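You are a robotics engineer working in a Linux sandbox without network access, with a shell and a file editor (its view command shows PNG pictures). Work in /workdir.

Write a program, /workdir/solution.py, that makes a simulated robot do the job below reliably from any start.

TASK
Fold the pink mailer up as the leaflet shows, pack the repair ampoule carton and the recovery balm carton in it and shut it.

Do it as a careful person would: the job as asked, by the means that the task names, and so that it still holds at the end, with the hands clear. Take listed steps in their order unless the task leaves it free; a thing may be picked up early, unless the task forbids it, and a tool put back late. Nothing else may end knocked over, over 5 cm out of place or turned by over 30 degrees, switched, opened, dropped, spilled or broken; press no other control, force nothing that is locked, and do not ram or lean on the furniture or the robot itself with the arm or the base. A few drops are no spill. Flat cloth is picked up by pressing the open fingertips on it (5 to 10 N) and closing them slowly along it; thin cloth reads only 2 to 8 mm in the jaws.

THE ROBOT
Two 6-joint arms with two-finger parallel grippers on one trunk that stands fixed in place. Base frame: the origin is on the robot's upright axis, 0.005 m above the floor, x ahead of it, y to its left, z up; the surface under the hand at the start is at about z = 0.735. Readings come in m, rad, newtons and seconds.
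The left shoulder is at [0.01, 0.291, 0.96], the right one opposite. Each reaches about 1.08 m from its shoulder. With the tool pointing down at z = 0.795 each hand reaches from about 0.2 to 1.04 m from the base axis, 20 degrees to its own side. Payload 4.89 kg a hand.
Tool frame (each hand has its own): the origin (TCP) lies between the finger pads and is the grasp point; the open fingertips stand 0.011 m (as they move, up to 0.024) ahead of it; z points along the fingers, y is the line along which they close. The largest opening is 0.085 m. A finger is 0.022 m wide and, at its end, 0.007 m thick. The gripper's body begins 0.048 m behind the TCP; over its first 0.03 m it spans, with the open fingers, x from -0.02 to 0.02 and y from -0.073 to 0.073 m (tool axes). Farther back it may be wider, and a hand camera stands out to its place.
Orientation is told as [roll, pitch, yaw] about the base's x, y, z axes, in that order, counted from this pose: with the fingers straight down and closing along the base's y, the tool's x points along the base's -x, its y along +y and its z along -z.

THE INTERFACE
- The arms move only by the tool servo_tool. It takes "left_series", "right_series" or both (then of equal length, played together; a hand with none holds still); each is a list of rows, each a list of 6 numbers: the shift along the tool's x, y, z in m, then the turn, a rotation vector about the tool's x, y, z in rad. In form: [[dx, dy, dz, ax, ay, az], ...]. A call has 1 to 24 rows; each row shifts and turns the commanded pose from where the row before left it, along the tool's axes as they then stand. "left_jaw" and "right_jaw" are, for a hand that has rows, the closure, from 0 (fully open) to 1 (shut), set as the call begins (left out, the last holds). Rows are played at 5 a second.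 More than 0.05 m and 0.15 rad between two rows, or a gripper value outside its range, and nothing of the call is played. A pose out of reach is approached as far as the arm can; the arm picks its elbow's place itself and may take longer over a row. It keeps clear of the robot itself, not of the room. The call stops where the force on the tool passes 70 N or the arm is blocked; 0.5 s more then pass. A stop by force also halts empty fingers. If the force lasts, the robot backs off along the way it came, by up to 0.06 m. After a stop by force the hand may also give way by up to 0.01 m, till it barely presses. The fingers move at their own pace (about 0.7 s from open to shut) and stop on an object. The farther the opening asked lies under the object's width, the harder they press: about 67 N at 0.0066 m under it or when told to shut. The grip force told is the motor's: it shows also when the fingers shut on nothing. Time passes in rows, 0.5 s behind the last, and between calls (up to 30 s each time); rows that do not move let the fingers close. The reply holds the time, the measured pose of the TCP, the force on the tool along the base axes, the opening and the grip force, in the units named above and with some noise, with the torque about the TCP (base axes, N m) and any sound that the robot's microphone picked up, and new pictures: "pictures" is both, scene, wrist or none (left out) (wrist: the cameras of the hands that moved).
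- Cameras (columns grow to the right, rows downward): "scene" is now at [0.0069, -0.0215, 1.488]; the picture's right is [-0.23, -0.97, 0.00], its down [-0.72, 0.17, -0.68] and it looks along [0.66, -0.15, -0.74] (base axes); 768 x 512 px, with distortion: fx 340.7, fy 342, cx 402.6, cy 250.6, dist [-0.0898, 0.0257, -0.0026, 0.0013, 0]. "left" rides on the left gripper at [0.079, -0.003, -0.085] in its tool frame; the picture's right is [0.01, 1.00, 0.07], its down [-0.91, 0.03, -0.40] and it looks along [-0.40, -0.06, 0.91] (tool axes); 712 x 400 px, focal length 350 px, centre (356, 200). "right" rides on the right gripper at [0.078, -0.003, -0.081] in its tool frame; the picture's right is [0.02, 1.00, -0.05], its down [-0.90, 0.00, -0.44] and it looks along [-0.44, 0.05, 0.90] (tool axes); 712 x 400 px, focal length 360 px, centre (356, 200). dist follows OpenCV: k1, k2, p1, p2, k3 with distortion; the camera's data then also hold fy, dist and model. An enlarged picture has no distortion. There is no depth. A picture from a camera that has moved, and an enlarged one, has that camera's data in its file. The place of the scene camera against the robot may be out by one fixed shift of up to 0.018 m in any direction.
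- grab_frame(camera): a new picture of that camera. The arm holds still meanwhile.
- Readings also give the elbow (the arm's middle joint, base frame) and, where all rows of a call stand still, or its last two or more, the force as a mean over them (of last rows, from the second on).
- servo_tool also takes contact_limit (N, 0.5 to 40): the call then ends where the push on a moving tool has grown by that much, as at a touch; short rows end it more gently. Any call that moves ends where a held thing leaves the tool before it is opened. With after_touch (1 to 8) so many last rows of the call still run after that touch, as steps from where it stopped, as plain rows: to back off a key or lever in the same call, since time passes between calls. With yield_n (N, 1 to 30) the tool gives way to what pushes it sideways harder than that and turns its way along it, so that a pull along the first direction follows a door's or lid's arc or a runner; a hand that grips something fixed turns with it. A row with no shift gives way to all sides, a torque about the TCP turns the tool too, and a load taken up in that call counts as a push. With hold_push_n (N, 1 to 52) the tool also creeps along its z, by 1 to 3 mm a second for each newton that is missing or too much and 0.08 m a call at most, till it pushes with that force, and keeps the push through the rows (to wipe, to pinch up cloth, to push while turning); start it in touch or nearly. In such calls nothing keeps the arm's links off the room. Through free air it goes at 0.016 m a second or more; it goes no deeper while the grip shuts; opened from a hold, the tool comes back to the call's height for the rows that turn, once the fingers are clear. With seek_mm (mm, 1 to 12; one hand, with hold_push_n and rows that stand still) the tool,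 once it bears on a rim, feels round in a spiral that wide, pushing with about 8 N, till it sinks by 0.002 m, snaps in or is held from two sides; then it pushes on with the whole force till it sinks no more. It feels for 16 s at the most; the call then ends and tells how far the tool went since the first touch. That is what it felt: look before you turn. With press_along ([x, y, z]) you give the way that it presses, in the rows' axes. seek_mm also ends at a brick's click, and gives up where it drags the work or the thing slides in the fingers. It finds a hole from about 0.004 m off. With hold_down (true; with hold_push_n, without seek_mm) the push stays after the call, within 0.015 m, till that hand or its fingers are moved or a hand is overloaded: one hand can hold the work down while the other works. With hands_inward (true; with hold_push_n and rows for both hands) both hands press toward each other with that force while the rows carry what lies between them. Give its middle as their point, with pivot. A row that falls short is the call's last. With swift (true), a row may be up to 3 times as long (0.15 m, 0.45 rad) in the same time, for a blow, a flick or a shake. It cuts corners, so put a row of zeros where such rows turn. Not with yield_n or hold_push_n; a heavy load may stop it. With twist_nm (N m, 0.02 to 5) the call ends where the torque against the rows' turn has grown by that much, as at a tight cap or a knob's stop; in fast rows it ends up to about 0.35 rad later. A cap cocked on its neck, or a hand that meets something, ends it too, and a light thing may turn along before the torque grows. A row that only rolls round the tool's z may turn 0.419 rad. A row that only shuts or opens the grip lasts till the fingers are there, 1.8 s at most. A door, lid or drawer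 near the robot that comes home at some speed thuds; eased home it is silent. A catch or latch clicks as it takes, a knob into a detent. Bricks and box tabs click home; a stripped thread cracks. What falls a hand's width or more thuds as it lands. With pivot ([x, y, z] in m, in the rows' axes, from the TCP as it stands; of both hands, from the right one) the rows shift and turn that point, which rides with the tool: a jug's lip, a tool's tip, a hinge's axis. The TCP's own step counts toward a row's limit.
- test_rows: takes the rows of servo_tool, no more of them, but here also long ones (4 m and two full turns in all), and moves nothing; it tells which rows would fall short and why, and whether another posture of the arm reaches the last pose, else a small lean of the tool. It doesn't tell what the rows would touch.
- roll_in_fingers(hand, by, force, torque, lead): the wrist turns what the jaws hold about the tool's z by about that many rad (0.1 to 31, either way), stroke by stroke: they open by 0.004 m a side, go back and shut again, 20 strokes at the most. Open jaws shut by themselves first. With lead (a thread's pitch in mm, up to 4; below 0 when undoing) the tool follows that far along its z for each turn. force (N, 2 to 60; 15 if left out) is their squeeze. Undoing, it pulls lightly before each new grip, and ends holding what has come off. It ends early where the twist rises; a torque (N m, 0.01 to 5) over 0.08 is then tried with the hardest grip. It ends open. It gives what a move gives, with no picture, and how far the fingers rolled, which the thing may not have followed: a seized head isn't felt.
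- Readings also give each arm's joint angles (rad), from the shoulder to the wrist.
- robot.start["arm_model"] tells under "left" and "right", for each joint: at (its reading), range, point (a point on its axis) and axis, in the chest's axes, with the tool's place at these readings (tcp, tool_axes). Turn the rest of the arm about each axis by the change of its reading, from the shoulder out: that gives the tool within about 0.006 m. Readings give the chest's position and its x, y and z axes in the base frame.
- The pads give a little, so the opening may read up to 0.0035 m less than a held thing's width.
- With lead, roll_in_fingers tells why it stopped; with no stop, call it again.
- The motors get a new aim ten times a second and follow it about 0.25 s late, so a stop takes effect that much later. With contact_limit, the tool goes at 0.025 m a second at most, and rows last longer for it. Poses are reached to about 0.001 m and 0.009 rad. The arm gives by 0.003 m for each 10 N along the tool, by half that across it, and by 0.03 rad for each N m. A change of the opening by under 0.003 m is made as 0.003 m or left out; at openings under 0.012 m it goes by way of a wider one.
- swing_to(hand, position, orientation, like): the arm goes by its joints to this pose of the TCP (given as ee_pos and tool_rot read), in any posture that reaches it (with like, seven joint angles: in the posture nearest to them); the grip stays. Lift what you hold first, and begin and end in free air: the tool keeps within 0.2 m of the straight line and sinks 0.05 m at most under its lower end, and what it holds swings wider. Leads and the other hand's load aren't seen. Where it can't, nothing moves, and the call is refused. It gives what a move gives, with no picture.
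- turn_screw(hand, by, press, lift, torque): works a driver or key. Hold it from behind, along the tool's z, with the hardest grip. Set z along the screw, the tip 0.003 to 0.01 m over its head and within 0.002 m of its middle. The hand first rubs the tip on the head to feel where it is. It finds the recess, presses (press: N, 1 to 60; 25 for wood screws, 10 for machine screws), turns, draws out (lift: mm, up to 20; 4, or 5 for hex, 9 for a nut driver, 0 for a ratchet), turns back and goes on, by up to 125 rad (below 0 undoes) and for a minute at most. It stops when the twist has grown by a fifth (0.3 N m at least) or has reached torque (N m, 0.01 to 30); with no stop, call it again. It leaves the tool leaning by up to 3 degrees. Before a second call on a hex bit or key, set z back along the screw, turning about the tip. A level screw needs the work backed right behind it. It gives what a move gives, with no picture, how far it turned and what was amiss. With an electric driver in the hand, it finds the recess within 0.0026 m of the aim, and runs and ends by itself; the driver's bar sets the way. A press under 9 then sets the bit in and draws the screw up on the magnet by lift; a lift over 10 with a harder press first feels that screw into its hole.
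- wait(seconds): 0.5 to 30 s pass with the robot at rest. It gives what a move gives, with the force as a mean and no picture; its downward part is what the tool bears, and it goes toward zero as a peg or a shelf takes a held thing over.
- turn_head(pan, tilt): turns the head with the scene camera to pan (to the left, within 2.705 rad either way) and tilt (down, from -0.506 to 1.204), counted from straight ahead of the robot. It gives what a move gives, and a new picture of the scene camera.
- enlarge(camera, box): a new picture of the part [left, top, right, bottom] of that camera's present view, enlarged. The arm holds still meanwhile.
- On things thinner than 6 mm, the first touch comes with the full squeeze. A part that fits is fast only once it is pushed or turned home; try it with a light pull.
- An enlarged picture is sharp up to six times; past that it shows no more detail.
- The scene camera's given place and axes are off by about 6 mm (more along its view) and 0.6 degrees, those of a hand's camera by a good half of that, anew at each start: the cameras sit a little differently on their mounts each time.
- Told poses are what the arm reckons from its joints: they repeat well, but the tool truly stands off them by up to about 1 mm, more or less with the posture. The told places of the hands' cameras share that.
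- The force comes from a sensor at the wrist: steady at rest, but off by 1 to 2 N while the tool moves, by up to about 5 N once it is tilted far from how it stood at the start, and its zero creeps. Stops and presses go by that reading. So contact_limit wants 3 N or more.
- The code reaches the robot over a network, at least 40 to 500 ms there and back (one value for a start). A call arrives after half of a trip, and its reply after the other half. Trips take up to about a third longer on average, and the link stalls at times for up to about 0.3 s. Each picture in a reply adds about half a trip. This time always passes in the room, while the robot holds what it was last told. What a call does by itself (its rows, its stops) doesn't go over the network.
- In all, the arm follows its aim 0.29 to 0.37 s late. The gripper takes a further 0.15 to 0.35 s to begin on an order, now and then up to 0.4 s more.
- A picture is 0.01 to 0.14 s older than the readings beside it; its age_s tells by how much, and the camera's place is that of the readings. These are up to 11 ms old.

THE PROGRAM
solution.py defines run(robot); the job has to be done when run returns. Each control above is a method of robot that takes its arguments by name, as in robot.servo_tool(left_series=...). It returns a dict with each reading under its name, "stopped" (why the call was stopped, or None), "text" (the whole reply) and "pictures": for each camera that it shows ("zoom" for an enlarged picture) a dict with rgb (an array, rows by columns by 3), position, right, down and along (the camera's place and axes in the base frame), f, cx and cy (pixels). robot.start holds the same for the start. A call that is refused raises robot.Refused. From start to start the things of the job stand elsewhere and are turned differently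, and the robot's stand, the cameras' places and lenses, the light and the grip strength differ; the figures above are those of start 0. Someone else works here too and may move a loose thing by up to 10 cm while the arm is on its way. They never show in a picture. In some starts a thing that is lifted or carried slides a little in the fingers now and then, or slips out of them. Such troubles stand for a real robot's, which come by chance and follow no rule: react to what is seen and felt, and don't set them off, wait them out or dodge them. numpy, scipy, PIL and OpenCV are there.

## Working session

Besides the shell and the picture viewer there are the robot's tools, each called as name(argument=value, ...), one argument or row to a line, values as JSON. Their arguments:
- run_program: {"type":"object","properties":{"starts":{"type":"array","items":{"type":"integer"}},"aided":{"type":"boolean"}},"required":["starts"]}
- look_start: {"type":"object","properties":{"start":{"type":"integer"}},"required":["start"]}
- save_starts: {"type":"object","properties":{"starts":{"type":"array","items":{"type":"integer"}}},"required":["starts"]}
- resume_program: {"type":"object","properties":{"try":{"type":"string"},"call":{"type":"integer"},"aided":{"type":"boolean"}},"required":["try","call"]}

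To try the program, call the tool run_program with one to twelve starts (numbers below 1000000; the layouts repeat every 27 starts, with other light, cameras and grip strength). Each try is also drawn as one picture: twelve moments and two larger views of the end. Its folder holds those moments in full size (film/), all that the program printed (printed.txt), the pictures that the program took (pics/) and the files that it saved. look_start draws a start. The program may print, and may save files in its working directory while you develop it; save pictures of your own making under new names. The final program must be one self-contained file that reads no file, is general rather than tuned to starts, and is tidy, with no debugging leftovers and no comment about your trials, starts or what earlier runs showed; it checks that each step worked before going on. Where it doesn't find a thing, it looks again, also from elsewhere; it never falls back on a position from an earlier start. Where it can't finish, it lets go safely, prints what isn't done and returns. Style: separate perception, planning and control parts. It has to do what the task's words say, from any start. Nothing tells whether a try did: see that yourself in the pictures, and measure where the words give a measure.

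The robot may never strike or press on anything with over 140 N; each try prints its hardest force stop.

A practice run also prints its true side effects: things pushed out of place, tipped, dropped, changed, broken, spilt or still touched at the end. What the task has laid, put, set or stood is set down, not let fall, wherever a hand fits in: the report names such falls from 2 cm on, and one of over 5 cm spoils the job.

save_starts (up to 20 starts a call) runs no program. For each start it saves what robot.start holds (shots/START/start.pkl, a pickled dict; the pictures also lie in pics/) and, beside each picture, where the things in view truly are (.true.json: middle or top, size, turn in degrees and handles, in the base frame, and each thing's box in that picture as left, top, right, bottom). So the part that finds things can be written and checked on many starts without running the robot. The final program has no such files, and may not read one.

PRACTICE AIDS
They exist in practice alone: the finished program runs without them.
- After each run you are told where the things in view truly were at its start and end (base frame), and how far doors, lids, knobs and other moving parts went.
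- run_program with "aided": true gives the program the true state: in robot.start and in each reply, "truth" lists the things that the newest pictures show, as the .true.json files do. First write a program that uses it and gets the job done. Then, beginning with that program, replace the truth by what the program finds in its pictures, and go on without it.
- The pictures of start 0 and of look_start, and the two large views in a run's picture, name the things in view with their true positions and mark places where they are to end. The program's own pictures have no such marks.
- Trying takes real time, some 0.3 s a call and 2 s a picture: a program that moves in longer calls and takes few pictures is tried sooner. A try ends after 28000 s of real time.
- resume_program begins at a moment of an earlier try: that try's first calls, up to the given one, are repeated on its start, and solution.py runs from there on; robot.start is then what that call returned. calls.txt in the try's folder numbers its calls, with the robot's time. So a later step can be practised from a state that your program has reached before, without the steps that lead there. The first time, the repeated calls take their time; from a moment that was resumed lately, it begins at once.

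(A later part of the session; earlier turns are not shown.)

run_program(
  starts=[1,2,4,5],
  aided=true,
)

```text
start 1: the program ran to its end; ended at 700 s after 295 calls; force stops 0; side effects: care box hangs over the edge; picture: runs/057_start1/film.png
truly, at the start (base frame, m): pink mailer middle [0.778, 0.111, 0.744], turned -73.0 degrees; repair ampoule carton middle [0.782, 0.454, 0.752], turned -56.0 degrees; pink mailer inside top [0.782, 0.112, 0.745], turned -73.0 degrees; recovery balm carton middle [0.91, -0.185, 0.752], turned -84.0 degrees; pink mailer left front ear middle [0.666, 0.193, 0.744], turned to -0.0 degrees (shut 90.0, open 0.0); pink mailer left inner wall middle [0.724, 0.294, 0.744], turned to 0.0 degrees (shut 90.0, open 0.0); pink mailer left wall top middle [0.734, 0.262, 0.744], turned to 0.0 degrees (shut 90.0, open 0.0); pink mailer left outer wall middle [0.744, 0.228, 0.744], turned to -0.0 degrees (shut 90.0, open 0.0); pink mailer front wall middle [0.697, 0.086, 0.744], turned to 0.0 degrees (shut 90.0, open 0.0)
truly, at the end (base frame, m): pink mailer middle [0.656, 0.114, 0.744], turned -91.0 degrees; repair ampoule carton middle [0.661, 0.146, 0.755], turned -92.0 degrees; pink mailer inside top [0.66, 0.114, 0.745], turned -91.0 degrees; recovery balm carton middle [0.657, 0.074, 0.755], turned -91.0 degrees; pink mailer right lid wing middle [0.652, 0.037, 0.82], turned to 95.8 degrees (shut 90.0, open 0.0); pink mailer right wall top middle [0.655, 0.027, 0.807], turned to 85.7 degrees (shut 90.0, open 0.0); pink mailer right front ear middle [0.624, 0.027, 0.774], turned to 89.5 degrees (shut 90.0, open 0.0); pink mailer right outer wall middle [0.655, 0.023, 0.775], turned to 89.6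 degrees (shut 90.0, open 0.0); pink mailer right inner wall middle [0.655, 0.03, 0.776], turned to 93.6 degrees (shut 90.0, open 0.0); pink mailer tuck flap middle [0.61, 0.115, 0.892], turned to -17.3 degrees (shut 90.0, open 0.0); pink mailer left wall top middle [0.658, 0.202, 0.807], turned to 93.6 degrees (shut 90.0, open 0.0); pink mailer left lid wing middle [0.655, 0.191, 0.82], turned to 97.2 degrees (shut 90.0, open 0.0); pink mailer left outer wall middle [0.658, 0.205, 0.775], turned to 89.6 degrees (shut 90.0, open 0.0); pink mailer left inner wall middle [0.658, 0.198, 0.775], turned to 85.7 degrees (shut 90.0, open 0.0); pink mailer lid middle [0.668, 0.114, 0.838], turned to 52.1 degrees (shut 90.0, open 0.0); pink mailer front wall middle [0.602, 0.115, 0.775], turned to 90.1 degrees (shut 90.0, open 0.0)
truly, parts that move: pink mailer left front ear turns from 90 (shut) to 0 (open) degrees: -0 at the start, -0 to 145.3 on the way, 89.5 at the end; pink mailer left inner wall turns from 90 (shut) to 0 (open) degrees: 0 at the start, 0 to 99 on the way, 85.7 at the end; pink mailer left wall top turns from 90 (shut) to 0 (open) degrees: 0 at the start, 0 to 98.3 on the way, 93.6 at the end; pink mailer left outer wall turns from 90 (shut) to 0 (open) degrees: -0 at the start, -0.1 to 92.7 on the way, 89.6 at the end; pink mailer front wall turns from 90 (shut) to 0 (open) degrees: 0 at the start, -3 to 90.1 on the way, 90.1 at the end; pink mailer right wall top turns from 90 (shut) to 0 (open) degrees: 0 at the start, 0 to 98.8 on the way, 85.7 at the end; pink mailer right outer wall turns from 90 (shut) to 0 (open) degrees: -0 at the start, -0 to 92.7 on the way, 89.6 at the end; pink mailer right inner wall turns from 90 (shut) to 0 (open) degrees: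 0 at the start, 0 to 108.4 on the way, 93.6 at the end
Trouble trying to shut the lid: the lid crease stands at 48 degrees
at call 274
Trouble trying to shut the lid: the lid crease stands at 44 degrees
at call 295

start 2: the program ran to its end; ended at 655 s after 296 calls; force stops 0; side effects: none; picture: runs/057_start2/film.png
truly, at the start (base frame, m): pink mailer middle [0.715, -0.109, 0.75], turned -99.0 degrees; repair ampoule carton middle [0.79, 0.272, 0.758], turned -100.0 degrees; pink mailer inside top [0.719, -0.11, 0.752], turned -99.0 degrees; recovery balm carton middle [0.767, -0.42, 0.758], turned -106.0 degrees; pink mailer right inner wall middle [0.685, -0.298, 0.75], turned to 0.0 degrees (shut 90.0, open 0.0); pink mailer right wall top middle [0.69, -0.264, 0.75], turned to 0.0 degrees (shut 90.0, open 0.0); pink mailer right front ear middle [0.614, -0.206, 0.75], turned to -0.0 degrees (shut 90.0, open 0.0); pink mailer left front ear middle [0.649, 0.014, 0.75], turned to -0.0 degrees (shut 90.0, open 0.0); pink mailer left inner wall middle [0.745, 0.08, 0.75], turned to 0.0 degrees (shut 90.0, open 0.0); pink mailer right outer wall middle [0.696, -0.23, 0.75], turned to -0.0 degrees (shut 90.0, open 0.0); pink mailer left wall top middle [0.739, 0.047, 0.75], turned to 0.0 degrees (shut 90.0, open 0.0); pink mailer left outer wall middle [0.734, 0.012, 0.75], turned to -0.0 degrees (shut 90.0, open 0.0); pink mailer front wall middle [0.631, -0.096, 0.75], turned to 0.0 degrees (shut 90.0, open 0.0); pink mailer right back ear middle [0.781, -0.232, 0.75], turned to 0.0 degrees (shut 90.0, open 0.0); pink mailer left back ear middle [0.815, -0.012, 0.75], turned to 0.0 degrees (shut 90.0, open 0.0); blue plug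 middle [0.796, -0.555, 0.756], turned -77.0 degrees
truly, at the end (base frame, m): pink mailer middle [0.666, -0.02, 0.75], turned -82.0 degrees; pink mailer right wall top middle [0.678, -0.107, 0.813], turned to 93.2 degrees (shut 90.0, open 0.0); pink mailer left wall top middle [0.653, 0.067, 0.813], turned to 93.3 degrees (shut 90.0, open 0.0); pink mailer right front ear middle [0.648, -0.111, 0.781], turned to 89.5 degrees (shut 90.0, open 0.0); pink mailer right outer wall middle [0.679, -0.11, 0.782], turned to 89.6 degrees (shut 90.0, open 0.0); pink mailer left front ear middle [0.623, 0.062, 0.781], turned to 89.5 degrees (shut 90.0, open 0.0); pink mailer left outer wall middle [0.652, 0.07, 0.782], turned to 89.6 degrees (shut 90.0, open 0.0); pink mailer right inner wall middle [0.678, -0.103, 0.782], turned to 86.1 degrees (shut 90.0, open 0.0); pink mailer right lid wing middle [0.678, -0.096, 0.788], turned to 95.3 degrees (shut 90.0, open 0.0); pink mailer left inner wall middle [0.653, 0.063, 0.782], turned to 86.0 degrees (shut 90.0, open 0.0); pink mailer left lid wing middle [0.655, 0.057, 0.788], turned to 94.1 degrees (shut 90.0, open 0.0); blue plug middle [0.796, -0.555, 0.756], turned -77.0 degrees; yellow plug middle [0.822, -0.541, 0.756], turned 82.0 degrees; red plug middle [0.849, -0.527, 0.756], turned -86.0 degrees; pink mailer lid middle [0.666, -0.02, 0.811], turned to 91.3 degrees (shut 90.0, open 0.0); green plug middle [0.875, -0.514, 0.756], turned -93.0 degrees
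truly, parts that move: pink mailer right inner wall turns from 90 (shut) to 0 (open) degrees: 0 at the start, 0 to 110.6 on the way, 86.1 at the end; pink mailer right wall top turns from 90 (shut) to 0 (open) degrees: 0 at the start, 0 to 98.9 on the way, 93.2 at the end; pink mailer right front ear turns from 90 (shut) to 0 (open) degrees: -0 at the start, -0 to 141.1 on the way, 89.5 at the end; pink mailer left front ear turns from 90 (shut) to 0 (open) degrees: -0 at the start, -0 to 145.4 on the way, 89.5 at the end; pink mailer left inner wall turns from 90 (shut) to 0 (open) degrees: 0 at the start, 0 to 108.6 on the way, 86 at the end; pink mailer right outer wall turns from 90 (shut) to 0 (open) degrees: -0 at the start, -0.3 to 92.3 on the way, 89.6 at the end; pink mailer left wall top turns from 90 (shut) to 0 (open) degrees: 0 at the start, 0 to 98.4 on the way, 93.3 at the end; pink mailer left outer wall turns from 90 (shut) to 0 (open) degrees: -0 at the start, -0 to 92.8 on the way, 89.6 at the end
Trouble trying to shut the lid: the fingers missed the lid
at call 275
The mailer is folded, packed and shut.

start 4: the program ran to its end; ended at 509 s after 243 calls; force stops 0; side effects: none; picture: runs/057_start4/film.png
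truly, at the start (base frame, m): pink mailer middle [0.746, 0.05, 0.739], turned -59.0 degrees; repair ampoule carton middle [0.75, 0.353, 0.747], turned -88.0 degrees; pink mailer inside top [0.75, 0.052, 0.741], turned -59.0 degrees; recovery balm carton middle [0.768, -0.346, 0.747], turned -55.0 degrees; pink mailer left inner wall middle [0.648, 0.215, 0.739], turned to 0.0 degrees (shut 90.0, open 0.0); pink mailer left wall top middle [0.666, 0.185, 0.739], turned to 0.0 degrees (shut 90.0, open 0.0); pink mailer left outer wall middle [0.684, 0.155, 0.739], turned to -0.0 degrees (shut 90.0, open 0.0); pink mailer left back ear middle [0.762, 0.189, 0.739], turned to 0.0 degrees (shut 90.0, open 0.0); pink mailer left lid wing middle [0.84, 0.225, 0.739], turned to 0.0 degrees (shut 90.0, open 0.0); pink mailer left front ear middle [0.617, 0.103, 0.739], turned to -0.0 degrees (shut 90.0, open 0.0); pink mailer right front ear middle [0.731, -0.089, 0.739], turned to -0.0 degrees (shut 90.0, open 0.0); pink mailer front wall middle [0.673, 0.006, 0.739], turned to 0.0 degrees (shut 90.0, open 0.0); pink mailer back wall middle [0.82, 0.094, 0.739], turned to -0.0 degrees (shut 90.0, open 0.0); pink mailer lid middle [0.892, 0.137, 0.739], turned to -0.0 degrees (shut 90.0, open 0.0); pink mailer right outer wall middle [0.809, -0.055, 0.739], turned to -0.0 degrees (shut 90.0, open 0.0); pink mailer right wall top middle [0.827, -0.085, 0.739], turned to 0.0 degrees (shut 90.0, open 0.0)
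truly, at the end (base frame, m): pink mailer middle [0.675, -0.003, 0.739], turned -91.0 degrees; repair ampoule carton middle [0.683, 0.031, 0.75], turned -90.0 degrees; pink mailer inside top [0.679, -0.003, 0.741], turned -91.0 degrees; recovery balm carton middle [0.768, -0.346, 0.747], turned -55.0 degrees; blue plug middle [0.88, -0.487, 0.745], turned 88.0 degrees; yellow plug middle [0.905, -0.47, 0.745], turned 88.0 degrees; red plug middle [0.93, -0.454, 0.745], turned -79.0 degrees; blue plug middle [0.881, -0.513, 0.745], turned 86.0 degrees; green plug middle [0.955, -0.437, 0.745], turned -86.0 degrees; yellow plug middle [0.906, -0.528, 0.745], turned -68.0 degrees; pink mailer left lid wing middle [0.732, 0.099, 0.855], turned to 0.5 degrees (shut 90.0, open 0.0); pink mailer right lid wing middle [0.731, -0.106, 0.855], turned to -1.4 degrees (shut 90.0, open 0.0); pink mailer left wall top middle [0.676, 0.085, 0.802], turned to 93.5 degrees (shut 90.0, open 0.0); pink mailer right back ear middle [0.704, -0.091, 0.77], turned to 89.5 degrees (shut 90.0, open 0.0); pink mailer right outer wall middle [0.674, -0.094, 0.771], turned to 89.6 degrees (shut 90.0, open 0.0); pink mailer right wall top middle [0.674, -0.091, 0.803], turned to 85.8 degrees (shut 90.0, open 0.0)
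truly, parts that move: pink mailer left inner wall turns from 90 (shut) to 0 (open) degrees: 0 at the start, 0 to 99.5 on the way, 85.8 at the end; pink mailer left wall top turns from 90 (shut) to 0 (open) degrees: 0 at the start, 0 to 98.5 on the way, 93.5 at the end; pink mailer left outer wall turns from 90 (shut) to 0 (open) degrees: -0 at the start, -0.2 to 91.6 on the way, 89.6 at the end; pink mailer left back ear turns from 90 (shut) to 0 (open) degrees: 0 at the start, 0 to 141.6 on the way, 89.5 at the end; pink mailer left lid wing turns from 90 (shut) to 0 (open) degrees: 0 at the start, 0 to 2.7 on the way, 0.5 at the end; pink mailer left front ear turns from 90 (shut) to 0 (open) degrees: -0 at the start, -0 to 140.8 on the way, 89.5 at the end; pink mailer right front ear turns from 90 (shut) to 0 (open) degrees: -0 at the start, -0 to 145.1 on the way, 89.5 at the end; pink mailer front wall turns from 90 (shut) to 0 (open) degrees: 0 at the start, -3.3 to 91.2 on the way, 90.1 at the end
Trouble trying to pack the repair ampoule carton: the repair ampoule carton did not go down to the box's floor
at call 193
Trouble trying to pack the recovery balm carton: the recovery balm carton does not stay under the hand
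at call 243

start 5: the program ran to its end; ended at 598 s after 270 calls; force stops 0; side effects: none; picture: runs/057_start5/film.png
truly, at the start (base frame, m): pink mailer middle [0.737, -0.131, 0.745], turned -77.0 degrees; repair ampoule carton middle [0.821, 0.168, 0.753], turned -122.0 degrees; pink mailer inside top [0.741, -0.13, 0.747], turned -77.0 degrees; recovery balm carton middle [0.684, -0.45, 0.753], turned -130.0 degrees; pink mailer right front ear middle [0.68, -0.258, 0.745], turned to -0.0 degrees (shut 90.0, open 0.0); pink mailer left inner wall middle [0.696, 0.056, 0.745], turned to 0.0 degrees (shut 90.0, open 0.0); pink mailer left front ear middle [0.631, -0.041, 0.745], turned to -0.0 degrees (shut 90.0, open 0.0); pink mailer right inner wall middle [0.779, -0.318, 0.745], turned to 0.0 degrees (shut 90.0, open 0.0); pink mailer left wall top middle [0.703, 0.023, 0.745], turned to 0.0 degrees (shut 90.0, open 0.0); pink mailer right wall top middle [0.772, -0.285, 0.745], turned to 0.0 degrees (shut 90.0, open 0.0); pink mailer left outer wall middle [0.711, -0.011, 0.745], turned to -0.0 degrees (shut 90.0, open 0.0); pink mailer right outer wall middle [0.764, -0.251, 0.745], turned to -0.0 degrees (shut 90.0, open 0.0); blue plug middle [0.776, -0.643, 0.75], turned 70.0 degrees; pink mailer front wall middle [0.654, -0.15, 0.745], turned to 0.0 degrees (shut 90.0, open 0.0); blue plug middle [0.77, -0.669, 0.75], turned 69.0 degrees; yellow plug middle [0.804, -0.633, 0.75], turned 71.0 degrees
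truly, at the end (base frame, m): pink mailer middle [0.722, -0.096, 0.745], turned -101.0 degrees; repair ampoule carton middle [0.735, -0.065, 0.756], turned -99.0 degrees; pink mailer inside top [0.726, -0.097, 0.747], turned -101.0 degrees; recovery balm carton middle [0.718, -0.131, 0.756], turned -102.0 degrees; pink mailer right lid wing middle [0.732, -0.177, 0.858], turned to 94.2 degrees (shut 90.0, open 0.0); pink mailer right wall top middle [0.705, -0.182, 0.809], turned to 88.4 degrees (shut 90.0, open 0.0); pink mailer left wall top middle [0.74, -0.01, 0.808], turned to 90.0 degrees (shut 90.0, open 0.0); pink mailer left lid wing middle [0.763, -0.025, 0.858], turned to 95.0 degrees (shut 90.0, open 0.0); pink mailer right front ear middle [0.676, -0.176, 0.775], turned to 89.5 degrees (shut 90.0, open 0.0); pink mailer right outer wall middle [0.705, -0.185, 0.777], turned to 89.6 degrees (shut 90.0, open 0.0); pink mailer left outer wall middle [0.74, -0.007, 0.777], turned to 89.6 degrees (shut 90.0, open 0.0); pink mailer right inner wall middle [0.706, -0.178, 0.778], turned to 91.0 degrees (shut 90.0, open 0.0); pink mailer left inner wall middle [0.739, -0.014, 0.777], turned to 89.3 degrees (shut 90.0, open 0.0); pink mailer left back ear middle [0.769, -0.016, 0.776], turned to 89.5 degrees (shut 90.0, open 0.0); pink mailer tuck flap middle [0.74, -0.1, 0.926], turned to 54.0 degrees (shut 90.0, open 0.0); pink mailer front wall middle [0.67, -0.085, 0.777], turned to 90.0 degrees (shut 90.0, open 0.0)
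truly, parts that move: pink mailer right front ear turns from 90 (shut) to 0 (open) degrees: -0 at the start, -0 to 145.6 on the way, 89.5 at the end; pink mailer left inner wall turns from 90 (shut) to 0 (open) degrees: 0 at the start, 0 to 108.9 on the way, 89.3 at the end; pink mailer left front ear turns from 90 (shut) to 0 (open) degrees: -0 at the start, -0 to 145.4 on the way, 89.5 at the end; pink mailer right inner wall turns from 90 (shut) to 0 (open) degrees: 0 at the start, 0 to 109.7 on the way, 91 at the end; pink mailer left wall top turns from 90 (shut) to 0 (open) degrees: 0 at the start, 0 to 98.2 on the way, 90 at the end; pink mailer right wall top turns from 90 (shut) to 0 (open) degrees: 0 at the start, 0 to 98.8 on the way, 88.4 at the end; pink mailer left outer wall turns from 90 (shut) to 0 (open) degrees: -0 at the start, -0 to 93 on the way, 89.6 at the end; pink mailer right outer wall turns from 90 (shut) to 0 (open) degrees: -0 at the start, -0.1 to 91.5 on the way, 89.6 at the end
Trouble trying to shut the lid: the fingers missed the lid
at call 264
Trouble trying to shut the lid: the box is not to be seen from the side
at call 270
```

```bash
cd /workdir/dev && ls && wc -l src/*.py && cat mk.sh && cat sm.sh lg.sh && ./sm.sh 057
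```

```text
ct.py
cw.py
dry.py
dry2.py
dv.py
dv2.py
e1.py
e2.py
e3.py
e4.py
e5.py
e6.py
edges.pkl
f1.py
f2.py
f3.py
gr.py
ik.py
ld.py
lg.sh
lib.py
lk.py
mk.sh
mont.py
old
r.py
rect.py
rp.py
s1.py
sm.sh
src
t.py
tape.py
top.py
tp.py
   71 src/a_geometry.py
   75 src/b_model.py
  347 src/b_perception.py
  271 src/c_planning.py
  119 src/d_control.py
  485 src/e_job.py
 1368 total
#!/bin/bash
# mk.sh [max troubles] [try call] [rows per call after replay] [stop at call] : logging build;  mk.sh final : clean build
cd /workdir/dev
if [ "$1" = final ]; then cat src/*.py > ../solution.py
else { cat src/*.py dv2.py; echo "MAX_TROUBLES = ${1:-1}"; echo "RESUME = ('$2', ${3:-0})"; echo "SLOW, STOP = ${4:-24}, ${5:-99999}"; cat tape.py; } > ../solution.py; fi
python3 -m py_compile ../solution.py
#!/bin/bash
for r in /workdir/runs/$1*; do echo == $r; grep -E "LOOK|TROUB|!" $r/log.txt | grep -v -E "survey:13|pack:.*changed" | cut -c1-150; done
#!/bin/bash
# lg.sh run_startS from [to]
d=/workdir/runs/$1; [ -d $d ] || d=$(ls -d $d* | head -1)
awk -v a=${2:-0} -v b=${3:-9999} '$1>=a && $1<=b' $d/log.txt | grep -v -E "press_down:(2|4) " | cut -c1-150
== /workdir/runs/057_start1
23 LOOK   @0,0,1 y0.5
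42 LOOK back:64 tuck:4  @0,0,1 y0.4
54 LOOK back:60 front:50  @0,2,1 y0.7
61 LOOK front:90  @0,0,1 y0.7
76 LOOK back:50 rfrontear:81 rbackear:79  @0,0,1 y0.7
91 LOOK back:51 lfrontear:96 lbackear:78  @0,0,1 y0.6
100 LOOK back:51 louter:43  @0,0,1 y0.4
114 LOOK back:52 router:43  @0,-1,1 y0.5
124 k_inner_wall:20 l0,1,1 w26 LIW=63 @-2,0,1 y1.2 !STOP row 5 (left hand): the held thing left the tool; the comman
127 k_inner_wall:20 l0,0,0 w15 LIW=99 RBE=91 RFE=87 @1,0,1 y1.0 !STOP row 5 (left hand): the held thing left the tool; the comman | heard: click, clic
138 LOOK back:89 lfrontear:89 lbackear:89 louter:87 router:39 ltop:90 linner:90  @0,0,1 y0.4
148 k_inner_wall:20 r0,0,-1 w22 RIW=88 RWT=79 @1,0,1 y-0.3 !STOP row 3 (right hand): the held thing left the tool; the comma
154 k_inner_wall:24 l4,3,4 w3 r-3,0,4 w10  @1,0,1 y-0.4 !heard: click, click
163 LOOK rfrontear:89 rbackear:89 router:89 rtop:90 rinner:90  @0,-1,1 y0.9
184 LOOK   @0,-1,1 y0.3
205 LOOK   @0,0,1 y0.1
215 LOOK tuck:52  @0,0,1 y0.5
232 LOOK lwing:88  @0,0,1 y0.0
251 LOOK lid:-4 rwing:95 tuck:57  @-1,0,1 y0.5
255 LOOK   @-1,0,1 y0.0
258 LOOK LID 0 true None
266 press_lid:12 l0,0,5 w34 L=89 TF=-66 @13,4,1 y-11.0 !STOP row 11 (left hand): the force on the tool changed by as muc
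271 LOOK lid:91 tuck:89  @1,-1,1 y0.2
274 LOOK LID 48 true 49.3
274 TROUBLE the lid crease stands at 48 degrees
277 LOOK back:91 tuck:84 front:107  @0,-1,1 y0.4
280 LOOK LID 48 true None
288 press_lid:12 r1,-1,2 w35 L=89 TF=-64 @-5,7,1 y7.7 !STOP row 11 (right hand): the force on the tool changed by as mu
292 LOOK tuck:89  @-1,0,1 y0.7
295 LOOK LID 44 true None
295 TROUBLE the lid crease stands at 44 degrees
== /workdir/runs/057_start2
27 LOOK   @0,-1,0 y0.3
35 LOOK   @0,-1,0 y0.3
51 LOOK back:60 tuck:3  @0,0,-1 y0.3
64 LOOK front:65  @0,0,-1 y0.2
71 LOOK front:92  @0,-1,0 y0.2
81 LOOK back:45 rfrontear:81 rbackear:78  @0,-1,0 y0.2
96 LOOK back:50 lfrontear:81 lbackear:81  @0,-1,0 y0.4
105 LOOK back:51 louter:42  @0,-1,0 y0.3
119 LOOK back:52 router:41  @1,-1,0 y0.2
130 k_inner_wall:20 l-1,1,0 w21 LIW=84 LWT=83 RBE=88 @-2,0,0 y0.3 !STOP row 3 (left hand): the held thing left the tool; the comman
132 k_inner_wall:20 l0,1,1 w13 LIW=108 LWT=70 RBE=93 RFE=88 @2,0,-1 y0.9 !STOP row 4 (left hand): the held thing left the tool; the comman
136 k_inner_wall:24 l0,-1,10 w10 r-1,-1,10 w28 LIW=101 LWT=80 RBE=90 @-1,1,-1 y0.9 !heard: click, click
144 LOOK back:89 rwing:-2 lfrontear:89 lbackear:89 louter:88 ltop:90 linner:90  @1,-1,-1 y1.0
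162 k_inner_wall:24 r5,-12,64 w9 RIW=98 RWT=82 @0,0,0 y0.3 !heard: click, click
171 LOOK rfrontear:89 rbackear:89 router:87 rtop:90 rinner:90  @1,-1,-1 y0.5
192 LOOK   @1,-2,-1 y0.9
214 LOOK   @1,-1,-1 y-0.0
224 LOOK rwing:2 tuck:52  @0,-2,-1 y0.4
241 LOOK lwing:99  @1,-1,0 y0.1
260 LOOK lwing:94 rwing:93  @0,-2,0 y0.2
264 LOOK   @0,-1,-1 y0.6
267 LOOK LID 0 true None
275 TROUBLE the fingers missed the lid
278 LOOK back:91 lwing:86 lid:5 front:83  @1,0,-1 y1.3
281 LOOK LID 2 true None
289 press_lid:12 l0,1,2 w34 L=91 TF=88 @4,-4,-1 y-1.3 !STOP row 12 (left hand): the force on the tool changed by as muc
293 LOOK lid:92 tuck:85  @0,-1,-1 y-0.1
296 LOOK LID 88 true None
== /workdir/runs/057_start4
24 LOOK   @1,0,1 y0.1
33 LOOK   @1,0,1 y0.2
51 LOOK back:63 tuck:3  @1,-1,0 y0.1
64 LOOK back:57 front:52  @1,2,0 y-0.0
71 LOOK front:92  @1,0,0 y0.1
86 LOOK back:50 rfrontear:84 rbackear:80  @1,-1,1 y0.1
101 LOOK back:49 lfrontear:81 lbackear:80  @1,-1,1 y0.3
110 LOOK back:51 louter:41  @0,-1,1 y0.1
124 LOOK back:52 router:42  @1,-1,1 y0.2
136 k_inner_wall:20 l0,0,0 w14 LIW=99 LWT=80 RBE=88 ROW=37 @-1,0,0 y0.6 !STOP row 5 (left hand): the held thing left the tool; the comman | heard: cli
147 LOOK back:89 rwing:-3 lfrontear:89 lbackear:89 louter:88 router:38 ltop:90 linner:90  @1,-1,0 y0.7
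157 k_inner_wall:20 r2,0,1 w20 RIW=90 RWT=79 @1,0,1 y-0.0 !STOP row 3 (right hand): the held thing left the tool; the comma
165 k_inner_wall:24 r5,-4,28 w10  @1,0,1 y0.1 !heard: click, click
174 LOOK rfrontear:89 rbackear:89 router:87 rtop:90 rinner:90  @1,-1,0 y0.1
193 TROUBLE the repair ampoule carton did not go down to the box's floor
198 LOOK back:86 front:86  @1,2,0 y0.6
222 LOOK   @1,2,0 y-0.2
243 TROUBLE the recovery balm carton does not stay under the hand
== /workdir/runs/057_start5
24 LOOK   @-1,0,-1 y-0.3
41 LOOK back:63 tuck:4  @-1,-1,-1 y-0.2
55 LOOK front:49  @-1,0,-1 y-0.2
62 LOOK back:58 front:92  @-1,-1,-1 y-0.3
72 LOOK back:45 rfrontear:72 rbackear:77  @-1,0,-1 y-0.3
87 LOOK back:50 lfrontear:93 lbackear:82  @-1,-1,0 y-0.2
96 LOOK back:51 louter:42  @-1,0,-1 y-0.3
110 LOOK back:52 router:42  @-1,-1,0 y-0.0
120 k_inner_wall:20 l0,0,1 w25 LIW=63 @-1,-1,-1 y0.2 !STOP row 5 (left hand): the held thing left the tool; the comman
128 k_inner_wall:24 l-5,-4,22 w10 r0,0,9 w26 LIW=100 LWT=80 @-1,-1,-1 y0.4 !heard: click, click
136 LOOK back:89 lwing:-3 lid:-5 tuck:4 lfrontear:89 lbackear:89 louter:86 ltop:90 linner:90  @-2,1,-1 y-0.3
152 k_inner_wall:24 l5,1,-4 w3 r-3,-7,26 w10 RIW=100 RWT=80 @-1,0,-1 y-0.2 !heard: click, click
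161 LOOK lid:-1 rfrontear:89 rbackear:89 router:88 rtop:90 rinner:90  @-1,-1,-1 y-0.7
182 LOOK   @-1,-1,-1 y-0.4
202 LOOK   @-1,0,-1 y-0.1
212 LOOK lwing:6 rwing:3 tuck:55  @0,-1,-1 y-0.2
229 LOOK lwing:88  @0,1,-1 y0.7
248 LOOK lwing:83 rwing:93  @-1,0,-1 y-0.3
252 LOOK   @-1,0,-1 y-0.3
255 LOOK LID 0 true None
259 lead_tuck_in:3 l-1,-2,2 w34  @-2,-3,0 y-0.8 !STOP row 1 (left hand): the held thing left the tool; the comman
264 TROUBLE the fingers missed the lid
267 LOOK back:9 lid:5 tuck:54 front:91  @-1,-1,-1 y0.8
270 TROUBLE the box is not to be seen from the side
```

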